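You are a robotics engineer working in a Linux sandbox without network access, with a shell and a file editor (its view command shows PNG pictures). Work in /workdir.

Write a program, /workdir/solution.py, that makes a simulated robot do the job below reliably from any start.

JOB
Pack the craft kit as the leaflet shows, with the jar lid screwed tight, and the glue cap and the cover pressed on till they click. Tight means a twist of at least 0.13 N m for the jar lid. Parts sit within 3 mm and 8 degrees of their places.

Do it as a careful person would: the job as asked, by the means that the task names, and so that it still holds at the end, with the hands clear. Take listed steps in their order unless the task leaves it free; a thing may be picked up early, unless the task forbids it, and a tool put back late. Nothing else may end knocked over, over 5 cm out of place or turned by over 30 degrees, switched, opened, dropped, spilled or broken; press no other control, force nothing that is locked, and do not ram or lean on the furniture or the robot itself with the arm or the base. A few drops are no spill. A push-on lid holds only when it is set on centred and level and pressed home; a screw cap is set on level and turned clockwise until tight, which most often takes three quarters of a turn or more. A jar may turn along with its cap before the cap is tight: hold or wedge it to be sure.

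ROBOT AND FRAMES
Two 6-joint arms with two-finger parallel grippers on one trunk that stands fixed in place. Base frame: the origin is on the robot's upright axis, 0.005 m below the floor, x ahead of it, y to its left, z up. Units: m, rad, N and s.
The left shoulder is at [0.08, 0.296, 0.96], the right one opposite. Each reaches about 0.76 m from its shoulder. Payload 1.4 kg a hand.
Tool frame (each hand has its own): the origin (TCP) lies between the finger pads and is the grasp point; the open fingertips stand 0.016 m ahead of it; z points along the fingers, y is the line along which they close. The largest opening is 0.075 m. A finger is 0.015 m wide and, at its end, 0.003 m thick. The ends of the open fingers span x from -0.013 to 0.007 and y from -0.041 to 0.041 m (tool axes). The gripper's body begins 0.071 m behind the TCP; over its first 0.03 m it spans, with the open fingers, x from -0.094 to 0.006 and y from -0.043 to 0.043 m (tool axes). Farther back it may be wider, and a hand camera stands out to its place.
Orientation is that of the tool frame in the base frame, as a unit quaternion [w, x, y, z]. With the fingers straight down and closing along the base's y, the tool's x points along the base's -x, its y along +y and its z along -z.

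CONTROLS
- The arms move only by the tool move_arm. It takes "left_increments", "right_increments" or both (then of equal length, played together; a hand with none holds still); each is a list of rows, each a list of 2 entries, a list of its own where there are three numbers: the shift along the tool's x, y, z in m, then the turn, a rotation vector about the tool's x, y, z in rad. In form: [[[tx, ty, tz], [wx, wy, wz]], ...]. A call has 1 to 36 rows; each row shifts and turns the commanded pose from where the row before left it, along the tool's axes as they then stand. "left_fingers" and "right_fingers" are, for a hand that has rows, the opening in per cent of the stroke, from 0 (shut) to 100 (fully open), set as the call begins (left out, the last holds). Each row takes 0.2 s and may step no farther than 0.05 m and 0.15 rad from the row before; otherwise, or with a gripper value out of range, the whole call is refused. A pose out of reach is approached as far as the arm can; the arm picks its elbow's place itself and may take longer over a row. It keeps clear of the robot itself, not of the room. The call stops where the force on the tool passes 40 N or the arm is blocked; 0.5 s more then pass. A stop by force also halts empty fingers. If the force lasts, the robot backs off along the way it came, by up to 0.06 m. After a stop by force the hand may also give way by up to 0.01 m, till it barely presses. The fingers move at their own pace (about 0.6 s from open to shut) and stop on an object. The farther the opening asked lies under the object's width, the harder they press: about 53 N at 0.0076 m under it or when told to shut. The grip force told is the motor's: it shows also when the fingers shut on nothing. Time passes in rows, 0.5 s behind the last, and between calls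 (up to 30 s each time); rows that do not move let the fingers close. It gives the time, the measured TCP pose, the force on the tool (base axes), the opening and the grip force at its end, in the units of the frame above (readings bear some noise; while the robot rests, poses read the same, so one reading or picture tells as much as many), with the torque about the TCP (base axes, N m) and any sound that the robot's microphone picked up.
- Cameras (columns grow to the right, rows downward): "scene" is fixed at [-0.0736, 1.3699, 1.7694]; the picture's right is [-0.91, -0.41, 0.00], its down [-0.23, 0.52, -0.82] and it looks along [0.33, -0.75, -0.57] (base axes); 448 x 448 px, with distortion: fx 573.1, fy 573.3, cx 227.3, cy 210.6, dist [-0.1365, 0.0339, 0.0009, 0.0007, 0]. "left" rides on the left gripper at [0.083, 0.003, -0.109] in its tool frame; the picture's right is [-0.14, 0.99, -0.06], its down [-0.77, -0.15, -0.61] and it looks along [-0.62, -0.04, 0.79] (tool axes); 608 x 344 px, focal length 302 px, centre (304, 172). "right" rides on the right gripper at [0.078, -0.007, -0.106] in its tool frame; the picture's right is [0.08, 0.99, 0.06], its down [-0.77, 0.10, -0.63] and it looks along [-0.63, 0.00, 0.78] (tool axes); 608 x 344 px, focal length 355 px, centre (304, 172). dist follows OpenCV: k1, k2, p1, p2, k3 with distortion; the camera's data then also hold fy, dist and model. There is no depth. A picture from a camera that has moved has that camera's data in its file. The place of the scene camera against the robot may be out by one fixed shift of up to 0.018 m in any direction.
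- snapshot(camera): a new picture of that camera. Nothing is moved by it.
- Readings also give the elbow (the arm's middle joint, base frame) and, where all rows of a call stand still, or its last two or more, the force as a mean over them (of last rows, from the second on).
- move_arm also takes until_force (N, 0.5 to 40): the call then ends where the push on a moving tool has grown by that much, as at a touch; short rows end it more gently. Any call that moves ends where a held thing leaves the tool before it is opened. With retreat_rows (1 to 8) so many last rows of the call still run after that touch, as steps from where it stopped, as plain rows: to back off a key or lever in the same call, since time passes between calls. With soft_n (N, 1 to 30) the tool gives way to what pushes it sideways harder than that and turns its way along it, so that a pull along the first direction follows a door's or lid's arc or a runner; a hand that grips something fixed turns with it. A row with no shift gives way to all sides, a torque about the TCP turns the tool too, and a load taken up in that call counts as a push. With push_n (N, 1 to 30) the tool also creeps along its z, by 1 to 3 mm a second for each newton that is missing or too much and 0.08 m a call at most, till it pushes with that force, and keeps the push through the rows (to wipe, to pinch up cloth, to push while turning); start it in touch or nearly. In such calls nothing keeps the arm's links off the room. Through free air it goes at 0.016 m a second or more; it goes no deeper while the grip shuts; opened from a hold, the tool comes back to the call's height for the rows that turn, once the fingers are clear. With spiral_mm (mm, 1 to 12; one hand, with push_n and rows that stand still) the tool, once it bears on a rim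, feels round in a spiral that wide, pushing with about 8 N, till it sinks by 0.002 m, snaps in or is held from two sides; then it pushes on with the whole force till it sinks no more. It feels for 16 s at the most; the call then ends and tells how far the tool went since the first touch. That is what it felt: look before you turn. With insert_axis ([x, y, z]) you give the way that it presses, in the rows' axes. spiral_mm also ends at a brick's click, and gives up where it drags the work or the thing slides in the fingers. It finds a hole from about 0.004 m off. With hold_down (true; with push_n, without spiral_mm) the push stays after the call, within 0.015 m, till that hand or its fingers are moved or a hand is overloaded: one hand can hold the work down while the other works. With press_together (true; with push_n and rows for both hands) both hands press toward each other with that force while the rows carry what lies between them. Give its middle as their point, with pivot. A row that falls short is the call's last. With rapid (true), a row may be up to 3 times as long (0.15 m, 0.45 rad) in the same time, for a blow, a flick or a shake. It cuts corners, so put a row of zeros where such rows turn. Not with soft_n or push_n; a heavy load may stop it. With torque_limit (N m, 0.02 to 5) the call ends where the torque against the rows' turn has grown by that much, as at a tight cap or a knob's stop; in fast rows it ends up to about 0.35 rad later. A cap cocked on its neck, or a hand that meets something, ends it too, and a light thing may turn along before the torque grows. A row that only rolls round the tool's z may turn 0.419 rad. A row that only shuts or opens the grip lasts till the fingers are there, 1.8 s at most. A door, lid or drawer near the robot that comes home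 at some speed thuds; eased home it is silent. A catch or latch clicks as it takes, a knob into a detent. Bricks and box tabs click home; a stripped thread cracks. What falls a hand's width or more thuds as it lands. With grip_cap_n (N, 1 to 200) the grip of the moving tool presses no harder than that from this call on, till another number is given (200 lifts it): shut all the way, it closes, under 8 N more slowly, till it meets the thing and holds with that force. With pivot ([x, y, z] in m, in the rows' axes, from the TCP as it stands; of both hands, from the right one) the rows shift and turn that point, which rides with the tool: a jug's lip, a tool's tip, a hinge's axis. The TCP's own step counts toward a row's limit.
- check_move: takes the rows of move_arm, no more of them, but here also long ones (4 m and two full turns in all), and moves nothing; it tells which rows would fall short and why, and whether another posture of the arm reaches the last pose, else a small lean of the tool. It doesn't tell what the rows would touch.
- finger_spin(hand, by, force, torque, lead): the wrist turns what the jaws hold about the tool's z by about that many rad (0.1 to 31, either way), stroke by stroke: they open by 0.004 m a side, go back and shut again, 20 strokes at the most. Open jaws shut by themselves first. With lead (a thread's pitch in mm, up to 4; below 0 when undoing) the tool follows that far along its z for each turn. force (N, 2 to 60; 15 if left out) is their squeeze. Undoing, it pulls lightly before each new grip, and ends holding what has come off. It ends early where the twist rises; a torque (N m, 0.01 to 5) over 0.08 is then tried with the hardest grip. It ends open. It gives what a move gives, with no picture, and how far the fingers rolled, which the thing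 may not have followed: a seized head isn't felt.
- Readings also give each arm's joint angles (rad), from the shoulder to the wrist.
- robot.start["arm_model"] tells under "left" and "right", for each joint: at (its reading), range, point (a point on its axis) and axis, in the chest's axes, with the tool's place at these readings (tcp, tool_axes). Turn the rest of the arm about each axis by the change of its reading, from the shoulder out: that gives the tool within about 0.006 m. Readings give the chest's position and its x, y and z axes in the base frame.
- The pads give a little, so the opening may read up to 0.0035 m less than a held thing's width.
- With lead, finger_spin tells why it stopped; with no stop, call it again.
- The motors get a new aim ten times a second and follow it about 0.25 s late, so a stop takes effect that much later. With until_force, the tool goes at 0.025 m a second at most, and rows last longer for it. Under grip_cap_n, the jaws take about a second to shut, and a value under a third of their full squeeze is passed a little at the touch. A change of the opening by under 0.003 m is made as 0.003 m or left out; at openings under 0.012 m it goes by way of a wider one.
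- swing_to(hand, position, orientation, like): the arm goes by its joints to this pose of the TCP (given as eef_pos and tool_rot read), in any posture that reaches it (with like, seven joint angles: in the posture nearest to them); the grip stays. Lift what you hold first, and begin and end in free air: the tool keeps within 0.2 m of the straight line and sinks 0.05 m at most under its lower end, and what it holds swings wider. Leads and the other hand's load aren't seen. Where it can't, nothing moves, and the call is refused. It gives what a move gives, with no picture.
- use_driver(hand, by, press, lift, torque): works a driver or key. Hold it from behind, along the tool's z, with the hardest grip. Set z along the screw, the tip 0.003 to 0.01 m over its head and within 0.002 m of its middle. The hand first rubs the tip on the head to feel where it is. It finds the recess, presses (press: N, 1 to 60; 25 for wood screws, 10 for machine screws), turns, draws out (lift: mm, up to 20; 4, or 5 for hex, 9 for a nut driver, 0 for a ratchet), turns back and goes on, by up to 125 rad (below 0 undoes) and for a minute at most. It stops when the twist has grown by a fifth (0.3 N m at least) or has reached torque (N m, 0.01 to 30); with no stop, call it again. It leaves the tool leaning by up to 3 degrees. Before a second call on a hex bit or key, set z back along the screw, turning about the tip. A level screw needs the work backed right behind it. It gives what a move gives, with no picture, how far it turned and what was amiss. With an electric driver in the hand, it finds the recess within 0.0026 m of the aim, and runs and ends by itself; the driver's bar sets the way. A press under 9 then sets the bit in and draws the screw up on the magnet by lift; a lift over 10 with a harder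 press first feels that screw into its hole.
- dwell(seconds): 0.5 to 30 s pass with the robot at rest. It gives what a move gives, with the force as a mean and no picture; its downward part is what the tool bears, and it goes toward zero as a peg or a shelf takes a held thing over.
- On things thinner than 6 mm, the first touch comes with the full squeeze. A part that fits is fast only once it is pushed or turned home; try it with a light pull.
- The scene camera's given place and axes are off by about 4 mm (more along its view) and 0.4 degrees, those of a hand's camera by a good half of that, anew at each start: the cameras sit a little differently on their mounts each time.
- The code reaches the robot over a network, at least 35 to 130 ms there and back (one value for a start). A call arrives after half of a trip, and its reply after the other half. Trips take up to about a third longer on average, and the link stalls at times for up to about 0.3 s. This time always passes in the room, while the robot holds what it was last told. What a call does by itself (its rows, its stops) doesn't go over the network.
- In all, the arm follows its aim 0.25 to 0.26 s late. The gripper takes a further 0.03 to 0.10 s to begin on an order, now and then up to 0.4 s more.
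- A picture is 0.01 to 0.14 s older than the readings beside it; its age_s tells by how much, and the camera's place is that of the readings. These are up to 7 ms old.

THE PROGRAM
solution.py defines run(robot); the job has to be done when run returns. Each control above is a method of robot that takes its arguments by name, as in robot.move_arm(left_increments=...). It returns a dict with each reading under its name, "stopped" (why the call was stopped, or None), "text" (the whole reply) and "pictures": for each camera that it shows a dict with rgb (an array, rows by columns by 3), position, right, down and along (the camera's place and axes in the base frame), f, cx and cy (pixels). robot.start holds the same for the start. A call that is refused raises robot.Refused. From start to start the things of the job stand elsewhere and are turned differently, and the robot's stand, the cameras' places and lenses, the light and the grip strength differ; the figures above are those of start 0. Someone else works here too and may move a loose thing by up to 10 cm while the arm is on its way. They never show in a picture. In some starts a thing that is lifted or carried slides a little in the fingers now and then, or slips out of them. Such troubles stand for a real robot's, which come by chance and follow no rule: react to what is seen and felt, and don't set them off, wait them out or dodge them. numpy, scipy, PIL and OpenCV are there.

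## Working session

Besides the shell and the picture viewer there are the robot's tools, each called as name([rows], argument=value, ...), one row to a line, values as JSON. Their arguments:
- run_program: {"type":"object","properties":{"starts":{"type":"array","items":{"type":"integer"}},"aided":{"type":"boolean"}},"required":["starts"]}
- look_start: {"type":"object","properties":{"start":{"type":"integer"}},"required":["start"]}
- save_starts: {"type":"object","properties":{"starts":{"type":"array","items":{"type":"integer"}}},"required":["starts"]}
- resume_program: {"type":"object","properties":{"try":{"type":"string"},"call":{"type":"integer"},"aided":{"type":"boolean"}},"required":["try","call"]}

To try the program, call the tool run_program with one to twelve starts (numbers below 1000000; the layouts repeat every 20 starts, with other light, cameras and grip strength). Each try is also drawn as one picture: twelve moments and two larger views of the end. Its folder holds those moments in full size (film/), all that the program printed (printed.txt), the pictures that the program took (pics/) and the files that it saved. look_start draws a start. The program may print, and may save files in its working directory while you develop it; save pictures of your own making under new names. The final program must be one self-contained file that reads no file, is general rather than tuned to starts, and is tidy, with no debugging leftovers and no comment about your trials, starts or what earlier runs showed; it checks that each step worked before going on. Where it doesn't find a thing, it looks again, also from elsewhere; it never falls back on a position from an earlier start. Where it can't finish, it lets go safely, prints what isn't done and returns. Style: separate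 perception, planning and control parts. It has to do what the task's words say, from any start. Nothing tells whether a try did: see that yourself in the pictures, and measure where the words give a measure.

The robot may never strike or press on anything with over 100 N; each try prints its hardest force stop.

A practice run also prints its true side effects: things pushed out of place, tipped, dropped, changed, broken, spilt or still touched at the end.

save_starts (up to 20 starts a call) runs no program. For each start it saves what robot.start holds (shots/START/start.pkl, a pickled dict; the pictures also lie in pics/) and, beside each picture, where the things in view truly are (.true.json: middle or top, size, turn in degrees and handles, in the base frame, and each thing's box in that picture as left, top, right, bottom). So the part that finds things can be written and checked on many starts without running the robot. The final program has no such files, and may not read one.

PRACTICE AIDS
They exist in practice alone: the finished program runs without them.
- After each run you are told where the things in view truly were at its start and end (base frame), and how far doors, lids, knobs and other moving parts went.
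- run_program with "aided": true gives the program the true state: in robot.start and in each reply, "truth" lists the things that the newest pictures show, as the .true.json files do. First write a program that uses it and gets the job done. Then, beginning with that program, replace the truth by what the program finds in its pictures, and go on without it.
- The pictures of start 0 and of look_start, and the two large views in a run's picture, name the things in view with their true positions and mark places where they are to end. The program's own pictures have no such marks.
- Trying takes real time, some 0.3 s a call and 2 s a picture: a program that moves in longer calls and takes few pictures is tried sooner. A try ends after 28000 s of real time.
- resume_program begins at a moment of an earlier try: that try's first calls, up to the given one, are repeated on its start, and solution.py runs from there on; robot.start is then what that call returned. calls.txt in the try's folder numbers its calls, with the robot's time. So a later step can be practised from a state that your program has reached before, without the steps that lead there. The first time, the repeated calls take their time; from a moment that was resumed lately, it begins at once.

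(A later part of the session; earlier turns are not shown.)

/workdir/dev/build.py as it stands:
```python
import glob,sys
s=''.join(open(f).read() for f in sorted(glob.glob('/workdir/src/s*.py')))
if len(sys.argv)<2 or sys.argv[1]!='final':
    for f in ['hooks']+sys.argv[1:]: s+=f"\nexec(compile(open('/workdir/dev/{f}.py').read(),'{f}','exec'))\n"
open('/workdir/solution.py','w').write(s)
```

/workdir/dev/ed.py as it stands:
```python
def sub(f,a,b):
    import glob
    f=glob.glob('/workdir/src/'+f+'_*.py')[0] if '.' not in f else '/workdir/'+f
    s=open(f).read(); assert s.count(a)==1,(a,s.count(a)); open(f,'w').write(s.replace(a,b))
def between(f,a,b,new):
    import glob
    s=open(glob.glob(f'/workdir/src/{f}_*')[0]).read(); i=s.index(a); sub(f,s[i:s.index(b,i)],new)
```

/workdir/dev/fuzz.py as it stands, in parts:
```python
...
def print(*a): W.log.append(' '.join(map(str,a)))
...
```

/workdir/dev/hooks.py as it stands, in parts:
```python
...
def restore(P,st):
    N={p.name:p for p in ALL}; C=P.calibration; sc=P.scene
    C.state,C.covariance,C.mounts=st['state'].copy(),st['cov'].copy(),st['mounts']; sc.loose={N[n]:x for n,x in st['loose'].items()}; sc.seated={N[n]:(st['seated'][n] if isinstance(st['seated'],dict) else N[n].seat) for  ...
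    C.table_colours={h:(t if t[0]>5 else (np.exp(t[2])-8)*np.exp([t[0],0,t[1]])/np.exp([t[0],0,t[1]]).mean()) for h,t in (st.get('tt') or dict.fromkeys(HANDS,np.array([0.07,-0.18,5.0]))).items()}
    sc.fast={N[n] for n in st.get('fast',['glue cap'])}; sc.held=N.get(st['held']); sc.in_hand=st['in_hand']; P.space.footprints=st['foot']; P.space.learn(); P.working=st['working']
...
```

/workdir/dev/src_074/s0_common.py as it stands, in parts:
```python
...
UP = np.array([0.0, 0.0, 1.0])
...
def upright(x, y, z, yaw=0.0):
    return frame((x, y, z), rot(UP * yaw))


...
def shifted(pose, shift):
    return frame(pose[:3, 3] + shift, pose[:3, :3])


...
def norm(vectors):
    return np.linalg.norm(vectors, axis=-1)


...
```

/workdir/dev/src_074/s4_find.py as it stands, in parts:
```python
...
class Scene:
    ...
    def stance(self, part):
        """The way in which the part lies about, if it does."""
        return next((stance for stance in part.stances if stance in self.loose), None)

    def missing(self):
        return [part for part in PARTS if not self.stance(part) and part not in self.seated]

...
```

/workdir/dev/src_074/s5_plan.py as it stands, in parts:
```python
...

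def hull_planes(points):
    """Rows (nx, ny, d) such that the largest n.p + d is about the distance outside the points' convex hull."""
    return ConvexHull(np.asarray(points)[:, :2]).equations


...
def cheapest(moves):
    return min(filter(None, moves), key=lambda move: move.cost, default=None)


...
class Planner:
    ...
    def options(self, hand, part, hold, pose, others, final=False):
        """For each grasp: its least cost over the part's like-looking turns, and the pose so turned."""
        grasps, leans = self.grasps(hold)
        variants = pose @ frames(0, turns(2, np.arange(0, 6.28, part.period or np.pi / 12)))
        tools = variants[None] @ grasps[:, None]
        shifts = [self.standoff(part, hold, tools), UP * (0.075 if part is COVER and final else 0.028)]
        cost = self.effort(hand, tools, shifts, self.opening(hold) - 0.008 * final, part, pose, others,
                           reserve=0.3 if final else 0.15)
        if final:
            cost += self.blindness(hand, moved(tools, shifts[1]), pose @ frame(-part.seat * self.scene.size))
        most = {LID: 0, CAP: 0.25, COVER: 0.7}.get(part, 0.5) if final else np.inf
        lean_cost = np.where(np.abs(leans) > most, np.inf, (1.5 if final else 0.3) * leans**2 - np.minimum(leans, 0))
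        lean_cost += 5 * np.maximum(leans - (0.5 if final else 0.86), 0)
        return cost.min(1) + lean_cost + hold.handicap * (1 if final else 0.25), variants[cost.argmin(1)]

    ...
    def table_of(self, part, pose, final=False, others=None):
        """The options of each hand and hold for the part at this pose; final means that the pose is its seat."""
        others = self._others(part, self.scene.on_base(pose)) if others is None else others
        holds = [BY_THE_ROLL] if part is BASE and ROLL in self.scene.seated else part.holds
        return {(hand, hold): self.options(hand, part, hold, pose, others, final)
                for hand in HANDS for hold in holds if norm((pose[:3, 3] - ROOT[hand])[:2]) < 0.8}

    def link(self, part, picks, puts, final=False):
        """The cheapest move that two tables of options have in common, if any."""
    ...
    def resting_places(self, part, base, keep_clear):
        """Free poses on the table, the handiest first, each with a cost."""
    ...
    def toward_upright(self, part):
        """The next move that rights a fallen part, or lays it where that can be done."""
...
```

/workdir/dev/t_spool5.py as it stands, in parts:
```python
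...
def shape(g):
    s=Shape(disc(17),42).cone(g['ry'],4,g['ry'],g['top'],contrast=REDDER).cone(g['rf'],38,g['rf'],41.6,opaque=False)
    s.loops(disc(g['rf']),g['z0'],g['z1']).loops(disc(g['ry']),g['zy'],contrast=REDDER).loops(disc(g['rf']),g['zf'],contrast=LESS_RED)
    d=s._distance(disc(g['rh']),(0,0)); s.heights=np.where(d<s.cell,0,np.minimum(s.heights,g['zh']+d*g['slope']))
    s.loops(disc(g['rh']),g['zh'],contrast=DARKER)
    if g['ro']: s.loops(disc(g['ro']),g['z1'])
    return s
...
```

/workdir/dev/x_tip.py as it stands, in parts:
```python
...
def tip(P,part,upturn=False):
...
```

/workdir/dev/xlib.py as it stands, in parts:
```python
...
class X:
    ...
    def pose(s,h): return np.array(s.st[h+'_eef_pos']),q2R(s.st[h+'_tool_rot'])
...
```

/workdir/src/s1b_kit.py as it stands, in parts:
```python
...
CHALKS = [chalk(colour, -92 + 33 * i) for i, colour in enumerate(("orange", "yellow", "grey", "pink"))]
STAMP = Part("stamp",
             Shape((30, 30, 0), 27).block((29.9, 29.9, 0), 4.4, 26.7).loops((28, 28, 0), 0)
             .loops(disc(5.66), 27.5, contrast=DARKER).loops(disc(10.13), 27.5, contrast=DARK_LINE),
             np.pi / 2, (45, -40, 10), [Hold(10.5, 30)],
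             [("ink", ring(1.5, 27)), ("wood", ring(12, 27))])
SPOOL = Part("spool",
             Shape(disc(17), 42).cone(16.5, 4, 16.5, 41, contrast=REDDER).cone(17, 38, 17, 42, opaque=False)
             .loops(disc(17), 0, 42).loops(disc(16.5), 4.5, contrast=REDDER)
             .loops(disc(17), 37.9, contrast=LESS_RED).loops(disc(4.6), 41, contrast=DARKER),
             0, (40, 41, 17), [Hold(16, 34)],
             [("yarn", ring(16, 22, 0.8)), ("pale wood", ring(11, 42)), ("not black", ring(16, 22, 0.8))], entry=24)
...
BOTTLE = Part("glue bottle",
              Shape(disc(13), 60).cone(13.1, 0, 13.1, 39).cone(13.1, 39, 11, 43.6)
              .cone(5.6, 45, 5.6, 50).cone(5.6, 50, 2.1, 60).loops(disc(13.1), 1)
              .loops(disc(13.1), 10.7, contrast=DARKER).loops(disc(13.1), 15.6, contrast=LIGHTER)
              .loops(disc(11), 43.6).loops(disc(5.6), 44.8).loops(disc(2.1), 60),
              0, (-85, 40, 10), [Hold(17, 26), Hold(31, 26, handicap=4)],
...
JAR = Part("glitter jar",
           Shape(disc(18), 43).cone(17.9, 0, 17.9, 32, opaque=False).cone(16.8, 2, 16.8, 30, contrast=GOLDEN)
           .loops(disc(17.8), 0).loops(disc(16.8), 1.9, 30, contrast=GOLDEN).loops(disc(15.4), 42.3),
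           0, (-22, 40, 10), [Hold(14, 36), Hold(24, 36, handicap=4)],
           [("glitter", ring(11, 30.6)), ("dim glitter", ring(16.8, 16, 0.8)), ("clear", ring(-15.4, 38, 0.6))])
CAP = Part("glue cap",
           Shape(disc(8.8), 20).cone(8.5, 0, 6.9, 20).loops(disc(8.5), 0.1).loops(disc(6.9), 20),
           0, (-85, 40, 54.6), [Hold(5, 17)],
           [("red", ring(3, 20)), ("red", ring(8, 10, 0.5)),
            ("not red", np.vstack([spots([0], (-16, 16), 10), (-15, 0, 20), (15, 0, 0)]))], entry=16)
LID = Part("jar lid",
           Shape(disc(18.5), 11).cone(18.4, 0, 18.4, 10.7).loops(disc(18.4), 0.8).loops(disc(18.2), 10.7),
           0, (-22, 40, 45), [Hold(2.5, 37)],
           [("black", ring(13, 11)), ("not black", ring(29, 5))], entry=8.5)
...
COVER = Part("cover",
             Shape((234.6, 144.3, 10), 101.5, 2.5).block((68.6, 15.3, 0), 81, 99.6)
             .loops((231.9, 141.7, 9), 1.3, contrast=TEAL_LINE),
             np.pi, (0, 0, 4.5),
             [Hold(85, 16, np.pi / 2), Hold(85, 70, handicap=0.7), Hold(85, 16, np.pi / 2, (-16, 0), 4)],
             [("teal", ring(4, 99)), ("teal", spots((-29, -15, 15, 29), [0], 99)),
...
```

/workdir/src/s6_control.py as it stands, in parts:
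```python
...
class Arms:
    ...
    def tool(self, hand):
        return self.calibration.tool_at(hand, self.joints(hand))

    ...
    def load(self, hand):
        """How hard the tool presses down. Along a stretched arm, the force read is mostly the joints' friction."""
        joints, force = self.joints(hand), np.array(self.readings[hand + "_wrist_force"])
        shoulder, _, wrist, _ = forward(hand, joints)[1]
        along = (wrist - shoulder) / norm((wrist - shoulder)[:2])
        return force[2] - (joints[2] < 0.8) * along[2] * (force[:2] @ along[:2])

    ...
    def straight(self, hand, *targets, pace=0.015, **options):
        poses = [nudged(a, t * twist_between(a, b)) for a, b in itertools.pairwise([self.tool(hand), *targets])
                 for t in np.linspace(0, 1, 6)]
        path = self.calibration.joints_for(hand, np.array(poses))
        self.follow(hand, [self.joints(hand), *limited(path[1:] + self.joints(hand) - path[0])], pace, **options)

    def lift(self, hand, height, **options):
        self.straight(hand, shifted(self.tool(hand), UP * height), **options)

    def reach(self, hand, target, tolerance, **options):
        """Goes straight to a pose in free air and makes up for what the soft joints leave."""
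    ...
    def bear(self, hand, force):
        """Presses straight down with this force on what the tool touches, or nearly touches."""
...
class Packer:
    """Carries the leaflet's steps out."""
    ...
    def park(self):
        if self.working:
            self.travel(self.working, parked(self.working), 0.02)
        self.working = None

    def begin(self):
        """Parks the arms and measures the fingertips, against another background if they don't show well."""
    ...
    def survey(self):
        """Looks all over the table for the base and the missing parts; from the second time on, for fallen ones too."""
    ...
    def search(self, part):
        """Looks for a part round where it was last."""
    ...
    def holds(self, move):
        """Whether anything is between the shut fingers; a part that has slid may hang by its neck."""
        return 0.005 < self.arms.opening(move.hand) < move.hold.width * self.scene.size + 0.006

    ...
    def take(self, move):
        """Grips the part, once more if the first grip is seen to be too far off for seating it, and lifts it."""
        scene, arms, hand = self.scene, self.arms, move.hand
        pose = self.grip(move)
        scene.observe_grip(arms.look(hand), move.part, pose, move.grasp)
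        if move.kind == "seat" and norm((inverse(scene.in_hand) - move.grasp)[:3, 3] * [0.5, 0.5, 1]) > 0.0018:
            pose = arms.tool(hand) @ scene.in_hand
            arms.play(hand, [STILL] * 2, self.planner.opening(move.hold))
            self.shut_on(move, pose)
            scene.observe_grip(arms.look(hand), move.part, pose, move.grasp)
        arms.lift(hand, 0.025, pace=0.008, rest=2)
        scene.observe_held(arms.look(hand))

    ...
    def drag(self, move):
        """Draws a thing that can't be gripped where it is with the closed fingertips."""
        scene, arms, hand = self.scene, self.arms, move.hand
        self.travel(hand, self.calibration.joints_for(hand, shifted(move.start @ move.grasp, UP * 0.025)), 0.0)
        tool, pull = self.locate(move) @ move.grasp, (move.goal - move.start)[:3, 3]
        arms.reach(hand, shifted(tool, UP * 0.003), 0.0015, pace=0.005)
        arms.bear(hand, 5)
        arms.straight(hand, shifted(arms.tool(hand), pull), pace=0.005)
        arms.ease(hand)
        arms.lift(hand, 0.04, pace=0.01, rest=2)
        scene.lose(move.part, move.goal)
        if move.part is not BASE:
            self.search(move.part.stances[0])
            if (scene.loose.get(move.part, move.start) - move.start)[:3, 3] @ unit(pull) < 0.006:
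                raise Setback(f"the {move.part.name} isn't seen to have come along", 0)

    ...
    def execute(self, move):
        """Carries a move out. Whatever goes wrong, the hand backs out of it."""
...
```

```bash
cd /workdir/dev && cat > e_.py <<'E'
from ed import *
sub('s6', """        arms.reach(hand, shifted(tool, UP * 0.003), 0.0015, pace=0.005)
        arms.bear(hand, 5)
""", """        arms.reach(hand, shifted(tool, UP * 0.003), 0.0015, pace=0.005)
        for depth in np.arange(0.002, move.part.shape.height * scene.size - 0.014, 0.004):  # down behind a tall part
            if arms.load(hand) > 3:
                break
            arms.straight(hand, shifted(tool, UP * -depth), pace=0.005, rest=3)
        arms.bear(hand, 5)
""")
E
python e_.py; python build.py x_mid
cat > x_end.py <<'E'
# practice only: lays parts over, then has them relaid by their ends before they are righted
exec(open('/workdir/dev/x_tip.py').read())
def MAIN(P):
    sc=P.scene; P.begin(); P.survey()
    for part in [STAMP,SPOOL,BOTTLE,JAR,CAP]:
        if not tip(P,part): continue
        f=part.stances[1]; pl=P.planner
        for attempt in range(3):
            if f not in sc.loose: break
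            picks={k:v for k,v in pl.table_of(f,sc.loose[f]).items() if k[1] in f.holds[2:]}
            m=cheapest(pl.link(f,picks,pl.table_of(f,pose)) for _,pose in itertools.islice(pl.resting_places(f,None,None),40) if norm((pose-sc.loose[f])[:3,3])>.03)
            if not m: LOG('ENDS none',f.name); break
            try:
                P.execute(m); LOG('ENDS ok',f.name,TW(m.goal,sc.loose[f]) if f in sc.loose else 'GONE'); break
            except Setback as s: LOG('ENDS fail',f.name,s)
        for attempt in range(4):
            if part in sc.missing(): P.search(part)
            st=sc.stance(part)
            if not st or st is part: break
            m=pl.toward_upright(st)
            try: m and P.execute(m)
            except Setback as s: print(s)
        LOG('ENDS after',part.name,sc.stance(part) and sc.stance(part).name)
    P.park()
E
```

```text
(no output)
```

resume_program(try="073_start397", call=287)

```text
start 397: the program ran to its end; ended at 1797 s after 646 calls; force stops 0; side effects: none; picture: runs/076_start397/film.png
truly, at the start (base frame, m): kit base middle [0.405, -0.136, 0.763], turned -83.0 degrees; chalk pastel middle [0.211, -0.072, 0.75], turned 46.0 degrees; chalk pastel middle [0.429, 0.109, 0.75], turned 60.0 degrees; chalk pastel middle [0.486, 0.098, 0.75], turned 154.0 degrees; chalk pastel middle [0.537, -0.041, 0.75], turned -38.0 degrees; glue bottle middle [0.231, 0.193, 0.772], turned 124.0 degrees; glitter jar middle [0.318, 0.166, 0.764], turned 92.0 degrees; yarn spool middle [0.207, -0.23, 0.763], turned -139.0 degrees; sticker roll middle [0.379, 0.026, 0.753], turned 156.0 degrees; stamp block middle [0.538, -0.135, 0.756], turned -2.0 degrees; bottle cap middle [0.252, 0.08, 0.753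], turned -135.0 degrees; jar lid middle [0.293, -0.189, 0.749], turned 83.0 degrees; kit cover middle [0.39, -0.448, 0.792], turned -41.0 degrees; leaflet middle [0.726, -0.103, 0.882], turned -92.0 degrees
truly, at the end (base frame, m): kit base middle [0.416, -0.131, 0.763], turned -82.0 degrees; chalk pastel middle [0.38, -0.047, 0.76], turned 98.0 degrees; chalk pastel middle [0.384, -0.078, 0.76], turned 98.0 degrees; chalk pastel middle [0.388, -0.11, 0.76], turned 98.0 degrees; chalk pastel middle [0.392, -0.141, 0.76], turned -83.0 degrees; glue bottle middle [0.231, 0.193, 0.772], turned 124.0 degrees; glitter jar middle [0.318, 0.166, 0.764], turned 92.0 degrees; yarn spool middle [0.163, -0.223, 0.759], turned -65.0 degrees; sticker roll middle [0.379, 0.026, 0.753], turned 156.0 degrees; stamp block middle [0.384, -0.179, 0.766], turned 7.0 degrees; bottle cap middle [0.252, 0.08, 0.753], turned -135.0 degrees; jar lid middle [0.274, -0.076, 0.749], turned 98.0 degrees; kit cover middle [0.39, -0.448, 0.792], turned -41.0 degrees
the lying spool isn't seen to have come along
the lying spool isn't seen to have come along
the lying spool isn't seen to have come along
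the lying spool isn't seen to have come along
the lying spool isn't seen to have come along
the lying spool isn't seen to have come along
no way to get at the spool
no way to get at the spool
no way to get at the spool
```

```bash
cd /workdir && grep -E "MOVE|END" runs/076_start397/log.txt | cut -c1-200 | head -14; grep -A16 -m1 "MOVE" runs/076_start397/log.txt | cut -c1-120; cd dev; cat show.py | head -20; ls ../runs/076_start397/pics | sed -n 55,75p
```

```text
MOVE @41 lying spool drag right lean41 wNone cost6.7 [ 176.  -247.7] [ 203.2 -172.5] cpu138
MOVE @132 lying spool drag right lean46 wNone cost6.2 [ 169.1 -224.5] [ 211.9 -157. ] cpu225
MOVE @194 lying spool drag right lean46 wNone cost6.8 [ 168.6 -224. ] [ 211.1 -156.2] cpu304
MOVE @291 lying spool drag right lean46 wNone cost7.6 [ 168.3 -225.5] [ 211.4 -158. ] cpu384
MOVE @352 lying spool drag right lean46 wNone cost8.0 [ 168.9 -224.6] [ 211.7 -157.1] cpu469
MOVE @448 lying spool drag right lean46 wNone cost8.6 [ 168.8 -225.4] [ 212.  -158.1] cpu565
END ['spool', 'sticker roll', 'glue bottle', 'glitter jar', 'glue cap', 'jar lid', 'cover'] cpu824
MOVE @41 lying spool drag right lean41 wNone cost6.7 [ 176.  -247.7] [ 203.2 -172.5] cpu138
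  #42 move r n18 t564.9 [ 186.8 -275.   819.1] F [ 1.2  0.1 -0.7] Mz 0.05 o 0.0  
  #43 pic 21
    fit 21 lying spool q0.67 c0.36 sh0.51 n135 [-2.2 -0.3  1.  -0.   0.1 -0.1]
  #44 move r n8 t567.2 [ 183.5 -274.5  797.4] F [-0.2 -0.1  1.4] Mz 0.08 o 0.0  
  #45 move r n4 t568.5 [ 183.7 -274.7  792.8] F [-0.3 -0.2  1.6] Mz 0.07 o 0.0  
  #46 move r n4 t569.9 [ 183.6 -273.7  788.3] F [-1.  -0.9  2. ] Mz 0.0 o 0.0  
  #47 move r n4 t571.2 [ 182.9 -273.2  784.4] F [-2.1 -1.   1.8] Mz 0.06 o 0.0  
  #48 move r n4 t572.6 [ 183.6 -275.9  783.2] F [-0.4 -0.4  5.2] Mz -0.01 o 0.0  
  #49 move r n19 t576.9 [ 214.5 -199.8  778. ] F [-0.8 -1.6  1.6] Mz 0.02 o 0.0  
  #50 move r n9 t579.3 [ 215.5 -199.2  817.4] F [ 0.5  0.2 -1.4] Mz -0.02 o 0.0  
  #51 move r n20 t583.9 [ 189.9 -104.7  936. ] F [2.6 1.3 1. ] Mz 0.0 o 0.0041  
  #52 pic 22
    fit 22 base q0.84 c1.00 sh0.60 n794 [ 1.  -0.  -0.1  0.  -0.2  0.2]
 DOUBT spool None 
  #53 move r n9 t586.6 [ 241.9 -124.4  933. ] F [-2.  -0.8 -0.1] Mz 0.04 o 0.0041  
  #54 pic 23
# show.py run pic... : pictures with the fits drawn in
from models import *
import sys
d=glob.glob(f'/workdir/runs/{sys.argv[1]}*')[0]; F=[]; f=open(d+'/fits.pkl','rb'); ALL=[s for p in PARTS+[BASE] for s in p.stances]; N={p.name:p for p in ALL}
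try:
    while 1: F.append(pickle.load(f))
except EOFError: pass
ims=[]; ids=sys.argv[2:]; k=1.5 if len(ids) in(1,2,4) else 1
for i in map(int,ids):
    s=pickle.load(open(f'{d}/v{abs(i):03d}.pkl','rb')); s['pic']['rgb']=cv2.imdecode(s['pic']['rgb'],1); v=View(s['pic'],s['st'],s['cam'])
    im=cv2.resize(s['pic']['rgb'][:,:,::-1],None,fx=k,fy=k,interpolation=cv2.INTER_CUBIC)
    for j,n,p,size in F:
        if j==i: draw(v,N[n].shape,size,v.camera@p,im,k,(0,0,255) if n=='base' else (255,0,0))
    im=im[::-1,::-1].copy(); cv2.putText(im,str(i),(4,16),0,.6,(0,0,255),2); ims.append(im)
c=len(ids) if len(ids)<3 else 2 if k>1 else 3
while len(ims)%c: ims.append(ims[0]*0)
cv2.imwrite('/workdir/v/a.png',np.vstack([np.hstack(ims[i:i+c]) for i in range(0,len(ims),c)]))
396_left.json
396_left.png
398_left.json
398_left.png
400_left.json
400_left.png
403_left.json
403_left.png
405_left.json
405_left.png
407_left.json
407_left.png
409_left.json
409_left.png
411_left.json
411_left.png
414_right.json
414_right.png
416_right.json
416_right.png
418_right.json
```

```bash
cd /workdir/dev && cat > t_.py <<'E'
from data import *
exec(open('hooks.py').read().split('def restore')[1].split('def MAIN')[0].join(['def restore','']))
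np.set_printoptions(precision=2,suppress=True,linewidth=200)
class RB: start={}
P=Packer(RB); restore(P,pickle.load(open('/workdir/runs/075_start397/state_41.pkl','rb'))); sc=P.scene; C=sc.calibration; pl=P.planner; sp=P.space
for f in (SPOOL.stances[1],CAP.stances[1],CHALKS[0],SPOOL,LID):
    out=[]
    for x in np.arange(.15,.215,.01):
        ok=[]
        for y in (-.25,-.1,.05):
            for yaw in np.arange(0,np.pi if f.period else .1,.3):
                sc.loose={f:upright(x,y,C.table,yaw)}; t=pl.table_of(f,sc.loose[f]); ok.append(bool(pl.link(f,t,t)))
        out.append(np.mean(ok))
    print(f.name,np.array(out))
E
python t_.py; cat > e_.py <<'E'
from ed import *
sub('s5', """def hull_planes(points):
""", '''def takeoff(pose, height):
    """The shift by which a part is lifted from this pose; next to the shelf it is drawn forward as well."""
    return np.array([np.clip(0.2 - pose[0, 3], 0, height), 0, height])


def hull_planes(points):
''')
sub('s5', "UP * (0.075 if part is COVER and final else 0.028)]", "takeoff(pose, 0.075 if part is COVER and final else 0.028)]")
sub('s6', "        arms.lift(hand, 0.025, pace=0.008, rest=2)\n", "        arms.straight(hand, shifted(arms.tool(hand), takeoff(pose, 0.025)), pace=0.008, rest=2)\n")
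E
python e_.py; python t_.py
```

```text
lying spool [0.   0.   0.   0.27 0.64 1.   1.  ]
lying glue cap [0.   0.   0.09 0.64 1.   1.   1.  ]
orange chalk [0.   0.   0.   0.36 0.73 1.   1.  ]
spool [0. 0. 0. 0. 1. 1. 1.]
jar lid [0. 0. 1. 1. 1. 1. 1.]
lying spool [0.   0.09 0.45 0.73 1.   1.   1.  ]
lying glue cap [0.   0.27 0.73 0.91 1.   1.   1.  ]
orange chalk [0.   0.18 0.45 0.82 1.   1.   1.  ]
spool [0. 0. 1. 1. 1. 1. 1.]
jar lid [0. 1. 1. 1. 1. 1. 1.]
```

```bash
cd /workdir/dev && python build.py x_mid
```

```text
(no output)
```

resume_program(try="073_start397", call=287)

```text
start 397: the program ran to its end; ended at 1084 s after 365 calls; force stops 0; side effects: none; picture: runs/077_start397/film.png
truly, at the start (base frame, m): kit base middle [0.405, -0.136, 0.763], turned -83.0 degrees; chalk pastel middle [0.211, -0.072, 0.75], turned 46.0 degrees; chalk pastel middle [0.429, 0.109, 0.75], turned 60.0 degrees; chalk pastel middle [0.486, 0.098, 0.75], turned 154.0 degrees; chalk pastel middle [0.537, -0.041, 0.75], turned -38.0 degrees; glue bottle middle [0.231, 0.193, 0.772], turned 124.0 degrees; glitter jar middle [0.318, 0.166, 0.764], turned 92.0 degrees; yarn spool middle [0.207, -0.23, 0.763], turned -139.0 degrees; sticker roll middle [0.379, 0.026, 0.753], turned 156.0 degrees; stamp block middle [0.538, -0.135, 0.756], turned -2.0 degrees; bottle cap middle [0.252, 0.08, 0.753], turned -135.0 degrees; jar lid middle [0.293, -0.189, 0.749], turned 83.0 degrees; kit cover middle [0.39, -0.448, 0.792], turned -41.0 degrees; leaflet middle [0.726, -0.103, 0.882], turned -92.0 degrees
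truly, at the end (base frame, m): kit base middle [0.421, -0.132, 0.763], turned -82.0 degrees; chalk pastel middle [0.384, -0.048, 0.76], turned 98.0 degrees; chalk pastel middle [0.389, -0.079, 0.76], turned 98.0 degrees; chalk pastel middle [0.393, -0.111, 0.76], turned 98.0 degrees; chalk pastel middle [0.397, -0.142, 0.76], turned -82.0 degrees; glue bottle middle [0.448, -0.045, 0.782], turned 12.0 degrees; glitter jar middle [0.456, -0.106, 0.774], turned -14.0 degrees; yarn spool middle [0.464, -0.164, 0.78], turned 165.0 degrees; sticker roll middle [0.43, -0.212, 0.769], turned 118.0 degrees; stamp block middle [0.389, -0.18, 0.766], turned 8.0 degrees; bottle cap middle [0.448, -0.045, 0.806], turned -121.0 degrees; jar lid middle [0.456, -0.106, 0.792], turned 11.0 degrees; kit cover middle [0.421, -0.132, 0.797], turned 98.0 degrees
the lying spool isn't where it was
```

```bash
cd /workdir && grep -E "MOVE|END|SETB" runs/077_start397/log.txt | cut -c1-200 | head -7; grep -A8 -m1 "MOVE" runs/077_start397/log.txt | cut -c1-120; cd dev; python build.py x_end
```

```text
MOVE @41 lying spool relay right lean34 w34 cost4.9 [ 175.8 -248.4] [ 300. -150.] cpu92
SETBACK the lying spool isn't where it was
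MOVE @49 lying spool relay right lean34 w34 cost5.5 [ 175.9 -249.4] [ 300. -150.] cpu96
MOVE @66 lying spool relay left lean49 w34 cost0.9 [ 300.6 -150.5] [ 286.1 -165. ] cpu105
MOVE @83 spool seat right lean27 w34 cost0.6 [ 297.4 -153.7] [ 465.2 -160.2] cpu107
MOVE @109 sticker roll seat right lean27 w42 cost0.4 [381.  31.] [ 432.3 -208.1] cpu110
MOVE @132 glue bottle seat left lean17 w26 cost1.3 [231.2 195.3] [447.8 -41.1] cpu113
MOVE @41 lying spool relay right lean34 w34 cost4.9 [ 175.8 -248.4] [ 300. -150.] cpu92
  #42 move r n13 t563.4 [ 191.8 -243.8  812.4] F [ 2.   0.6 -0.8] Mz 0.04 o 0.0481  
  #43 pic 21
    fit 21 cover q0.95 c0.22 sh0.07 n29 [-0.2  0.2 -0.1 -0.  -0.   0.1]
    fit 21 lying spool q0.48 c0.34 sh1.00 n226 [-1.2 -0.  -1.4  0.  -0.  -0.1]
SETBACK the lying spool isn't where it was
  #44 move r n2 t564.6 [ 191.8 -243.8  812.4] F [ 1.9 -0.8 -0.1] Mz 0.07 o 0.0481  
  #45 move r n8 t566.7 [ 194.2 -242.6  850.8] F [ 0.4 -0.1 -1.3] Mz 0.01 o 0.0481  
  #46 move r n13 t570.5 [ 225.6 -134.3  934.8] F [2.4 1.4 0.9] Mz -0.01 o 0.0048  
```

run_program(starts=[383,386,390,394])

```text
start 383: the program ran to its end; ended at 480 s after 261 calls; force stops 0; side effects: none; picture: runs/078_start383/film.png
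truly, at the start (base frame, m): kit base middle [0.554, -0.046, 0.751], turned -105.0 degrees; chalk pastel middle [0.544, 0.186, 0.738], turned -51.0 degrees; chalk pastel middle [0.772, 0.232, 0.738], turned 174.0 degrees; chalk pastel middle [0.36, 0.039, 0.738], turned 139.0 degrees; chalk pastel middle [0.415, -0.063, 0.738], turned 1.0 degrees; glue bottle middle [0.466, 0.218, 0.76], turned 70.0 degrees; glitter jar middle [0.389, 0.314, 0.752], turned -26.0 degrees; yarn spool middle [0.455, 0.042, 0.751], turned -99.0 degrees; sticker roll middle [0.384, 0.173, 0.741], turned -115.0 degrees; stamp block middle [0.602, 0.125, 0.744], turned -82.0 degrees; bottle cap middle [0.413, -0.215, 0.741], turned 177.0 degrees; jar lid middle [0.572, 0.293, 0.736], turned 102.0 degrees; kit cover middle [0.548, -0.411, 0.779], turned -13.0 degrees
truly, at the end (base frame, m): kit base middle [0.554, -0.046, 0.751], turned -105.0 degrees; chalk pastel middle [0.544, 0.186, 0.738], turned -51.0 degrees; chalk pastel middle [0.772, 0.232, 0.738], turned 174.0 degrees; chalk pastel middle [0.36, 0.039, 0.738], turned 139.0 degrees; chalk pastel middle [0.415, -0.063, 0.738], turned 1.0 degrees; glue bottle middle [0.413, 0.244, 0.76], turned 96.0 degrees; glitter jar middle [0.38, 0.317, 0.752], turned -16.0 degrees; yarn spool middle [0.4, 0.11, 0.751], turned 20.0 degrees; sticker roll middle [0.384, 0.173, 0.741], turned -115.0 degrees; stamp block middle [0.656, 0.087, 0.744], turned -83.0 degrees; bottle cap middle [0.393, -0.158, 0.741], turned 140.0 degrees; jar lid middle [0.572, 0.293, 0.736], turned 102.0 degrees; kit cover middle [0.548, -0.411, 0.779], turned -13.0 degrees
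the stamp isn't where it was

start 386: the program ran to its end; ended at 611 s after 321 calls; force stops 0; side effects: none; picture: runs/078_start386/film.png
truly, at the start (base frame, m): kit base middle [0.497, 0.026, 0.767], turned -136.0 degrees; chalk pastel middle [0.522, 0.196, 0.755], turned 6.0 degrees; chalk pastel middle [0.388, 0.413, 0.755], turned -123.0 degrees; chalk pastel middle [0.361, 0.239, 0.755], turned 172.0 degrees; chalk pastel middle [0.287, -0.067, 0.755], turned -83.0 degrees; glue bottle middle [0.362, -0.269, 0.776], turned 129.0 degrees; glitter jar middle [0.347, 0.14, 0.768], turned -109.0 degrees; yarn spool middle [0.608, 0.163, 0.768], turned 56.0 degrees; sticker roll middle [0.406, -0.213, 0.757], turned -19.0 degrees; stamp block middle [0.591, 0.311, 0.761], turned -56.0 degrees; bottle cap middle [0.46, 0.188, 0.757], turned -178.0 degrees; jar lid middle [0.267, 0.385, 0.753], turned 83.0 degrees; kit cover middle [0.564, -0.295, 0.795], turned 141.0 degrees
truly, at the end (base frame, m): kit base middle [0.497, 0.026, 0.767], turned -136.0 degrees; chalk pastel middle [0.574, 0.211, 0.755], turned 3.0 degrees; chalk pastel middle [0.388, 0.413, 0.755], turned -123.0 degrees; chalk pastel middle [0.361, 0.239, 0.755], turned 172.0 degrees; chalk pastel middle [0.287, -0.067, 0.755], turned -83.0 degrees; glue bottle middle [0.331, -0.154, 0.776], turned -40.0 degrees; glitter jar middle [0.346, 0.147, 0.768], turned -111.0 degrees; yarn spool middle [0.337, 0.05, 0.768], turned -124.0 degrees; sticker roll middle [0.406, -0.213, 0.757], turned -19.0 degrees; stamp block middle [0.465, 0.278, 0.761], turned -1.0 degrees; bottle cap middle [0.416, 0.202, 0.757], turned 114.0 degrees; jar lid middle [0.267,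 0.385, 0.753], turned 83.0 degrees; kit cover middle [0.564, -0.295, 0.795], turned 141.0 degrees

start 390: the program ran to its end; ended at 619 s after 339 calls; force stops 0; side effects: none; picture: runs/078_start390/film.png
truly, at the start (base frame, m): kit base middle [0.517, -0.05, 0.762], turned -91.0 degrees; chalk pastel middle [0.369, -0.134, 0.75], turned 132.0 degrees; chalk pastel middle [0.333, -0.265, 0.75], turned -46.0 degrees; chalk pastel middle [0.486, 0.182, 0.75], turned 173.0 degrees; chalk pastel middle [0.635, -0.148, 0.75], turned -28.0 degrees; glue bottle middle [0.386, -0.432, 0.772], turned 36.0 degrees; glitter jar middle [0.646, -0.056, 0.763], turned -103.0 degrees; yarn spool middle [0.406, 0.261, 0.763], turned -49.0 degrees; sticker roll middle [0.357, -0.062, 0.752], turned 43.0 degrees; stamp block middle [0.417, 0.079, 0.756], turned 46.0 degrees; bottle cap middle [0.431, -0.273, 0.752], turned 143.0 degrees; jar lid middle [0.343, 0.035, 0.748], turned 124.0 degrees; kit cover middle [0.623, -0.411, 0.792], turned -122.0 degrees
truly, at the end (base frame, m): kit base middle [0.517, -0.05, 0.762], turned -91.0 degrees; chalk pastel middle [0.369, -0.134, 0.75], turned 132.0 degrees; chalk pastel middle [0.333, -0.265, 0.75], turned -46.0 degrees; chalk pastel middle [0.486, 0.182, 0.75], turned 173.0 degrees; chalk pastel middle [0.635, -0.148, 0.75], turned -28.0 degrees; glue bottle middle [0.411, -0.404, 0.772], turned 33.0 degrees; glitter jar middle [0.506, -0.256, 0.763], turned -77.0 degrees; yarn spool middle [0.428, 0.191, 0.763], turned 11.0 degrees; sticker roll middle [0.357, -0.062, 0.752], turned 43.0 degrees; stamp block middle [0.404, 0.04, 0.756], turned -91.0 degrees; bottle cap middle [0.439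, -0.228, 0.752], turned -147.0 degrees; jar lid middle [0.343, 0.035, 0.748], turned 124.0 degrees; kit cover middle [0.623, -0.411, 0.792], turned -122.0 degrees; venus ball middle [0.453, 0.546, 0.768], turned -85.0 degrees
the glitter jar has moved

start 394: the program ran to its end; ended at 601 s after 328 calls; force stops 0; side effects: none; picture: runs/078_start394/film.png
truly, at the start (base frame, m): kit base middle [0.523, 0.056, 0.764], turned -79.0 degrees; chalk pastel middle [0.697, 0.106, 0.751], turned 3.0 degrees; chalk pastel middle [0.486, -0.156, 0.751], turned -30.0 degrees; chalk pastel middle [0.671, 0.267, 0.751], turned 14.0 degrees; chalk pastel middle [0.443, 0.333, 0.751], turned -59.0 degrees; glue bottle middle [0.365, 0.337, 0.773], turned -33.0 degrees; glitter jar middle [0.482, 0.202, 0.765], turned -79.0 degrees; yarn spool middle [0.385, 0.199, 0.764], turned -137.0 degrees; sticker roll middle [0.546, 0.275, 0.753], turned -34.0 degrees; stamp block middle [0.503, -0.348, 0.757], turned -153.0 degrees; bottle cap middle [0.373, 0.103, 0.753], turned -172.0 degrees; jar lid middle [0.713, 0.019, 0.749], turned -48.0 degrees; kit cover middle [0.684, -0.294, 0.793], turned -69.0 degrees
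truly, at the end (base frame, m): kit base middle [0.523, 0.056, 0.764], turned -79.0 degrees; chalk pastel middle [0.697, 0.106, 0.751], turned 3.0 degrees; chalk pastel middle [0.486, -0.156, 0.751], turned -30.0 degrees; chalk pastel middle [0.671, 0.267, 0.751], turned 14.0 degrees; chalk pastel middle [0.443, 0.333, 0.751], turned -59.0 degrees; glue bottle middle [0.409, 0.045, 0.773], turned -112.0 degrees; glitter jar middle [0.458, 0.245, 0.765], turned -11.0 degrees; yarn spool middle [0.383, 0.267, 0.764], turned -49.0 degrees; sticker roll middle [0.546, 0.275, 0.753], turned -34.0 degrees; stamp block middle [0.497, -0.226, 0.757], turned 14.0 degrees; bottle cap middle [0.398, 0.164, 0.753], turned -107.0 degrees; jar lid middle [0.713, 0.019, 0.749], turned -48.0 degrees; kit cover middle [0.684, -0.294, 0.793], turned -69.0 degrees
the lying stamp isn't where it was
```

```bash
cd /workdir && for d in runs/078*; do echo $d; grep -E "ENDS (ok|fail|none)|SETB" $d/log.txt | cut -c1-120; done; grep -B6 "SETB" runs/078_start394/log.txt | cut -c1-120;  grep -B6 "SETB" runs/078_start383/log.txt | cut -c1-120
```

```text
runs/078_start383
SETBACK the stamp isn't where it was
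ENDS ok lying spool [-1.8  0.7 -0.4  0.   0.   0.7]
ENDS ok lying glue bottle [ 7.1 -1.4  0.4  0.   0.  -0.4]
SETBACK the lying glitter jar isn't where it was
ENDS fail lying glitter jar the lying glitter jar isn't where it was
ENDS ok lying glue cap [ 2.2  1.9 -0.   0.   0.   1.4]
runs/078_start386
ENDS ok lying spool [-4.5  4.5  0.8  0.   0.   0.3]
ENDS ok lying glue bottle [-1.5 -0.4 -0.3  0.   0.   0.4]
SETBACK the lying glitter jar isn't where it was
ENDS fail lying glitter jar the lying glitter jar isn't where it was
ENDS ok lying glue cap [ 3.6 -1.7  0.   0.   0.  -1.7]
runs/078_start390
ENDS ok lying spool [-1.4 -0.9 -0.4  0.   0.  -1. ]
ENDS ok lying glue bottle [ 0.8 -1.   0.   0.   0.  -0.4]
SETBACK the glitter jar has moved
ENDS ok lying glitter jar [-1.8  2.8 -0.1  0.   0.  -0.3]
ENDS ok lying glue cap [ 6.1  1.3 -0.1  0.   0.   1.1]
runs/078_start394
ENDS ok lying stamp [-4.6 -0.8 -2.7  0.   0.   0.3]
SETBACK the lying stamp isn't where it was
ENDS ok lying spool [-1.8  0.5 -0.1  0.   0.   1. ]
ENDS ok lying glue bottle [-0.4  1.4 -0.1  0.   0.  -0.3]
ENDS ok lying glitter jar [-0.5  3.5 -0.   0.   0.  -0.2]
ENDS ok lying glue cap [14.2 -5.7  0.   0.   0.  -0.2]
    fit 33 lying stamp q0.54 c0.09 sh1.00 n109 [ 0.4  0.6  0.7 -0.  -0.   0.3]
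  #76 move r n2 t145.0 [ 491.4 -220.8  792.6] F [-0.4 -0.3  1.3] Mz -0.05 o 0.0451  
  #77 pic 34
    fit 34 yellow chalk q0.68 c0.82 sh0.73 n167 [ 0.  -0.  -0.6 -0.  -0.1  0. ]
    fit 34 cover q0.94 c0.22 sh0.16 n66 [-0.2 -0.4 -0.4 -0.  -0.  -0.1]
    fit 34 lying stamp q0.50 c0.04 sh1.00 n109 [ 0.1  0.1 -0.5  0.   0.   0.2]
SETBACK the lying stamp isn't where it was
  #41 move l n15 t86.5 [568.4 112.  794.8] F [-0.2  1.5  1.7] Mz -0.04 o 0.0437  
  #42 pic 21
    fit 21 base q0.70 c1.00 sh0.26 n302 [ 1.8 -5.2 -0.6 -0.1 -0.4  0.1]
    fit 21 orange chalk q0.79 c0.68 sh0.52 n120 [-0.  -1.2 -2.1 -0.1 -0.1 -0.1]
    fit 21 yellow chalk q0.80 c0.70 sh0.93 n212 [-4.4  0.8 -0.7 -0.1 -0.  -1.9]
    fit 21 stamp q0.33 c0.67 sh1.00 n252 [23.1  0.2  6.4  0.   0.  10.3]
SETBACK the stamp isn't where it was
--
    fit 70 glue bottle q0.73 c0.14 sh0.20 n39 [ 0.1  1.2 -0.3  0.1 -0.1 -0. ]
    fit 70 lying glitter jar q0.53 c0.61 sh1.00 n262 [ 0.3 -0.5  0.4  0.   0.2 -0.7]
  #182 move l n2 t341.7 [385.8 298.3 790.8] F [-1.2 -1.1  1.4] Mz -0.01 o 0.0562  
  #183 pic 71
    fit 71 glue bottle q0.67 c0.14 sh0.34 n66 [ 0.   2.3 -0.5  0.1 -0.  -0. ]
    fit 71 lying glitter jar q0.50 c0.51 sh1.00 n265 [ 0.4  0.4  0.9 -0.  -0.  -0.5]
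SETBACK the lying glitter jar isn't where it was
```

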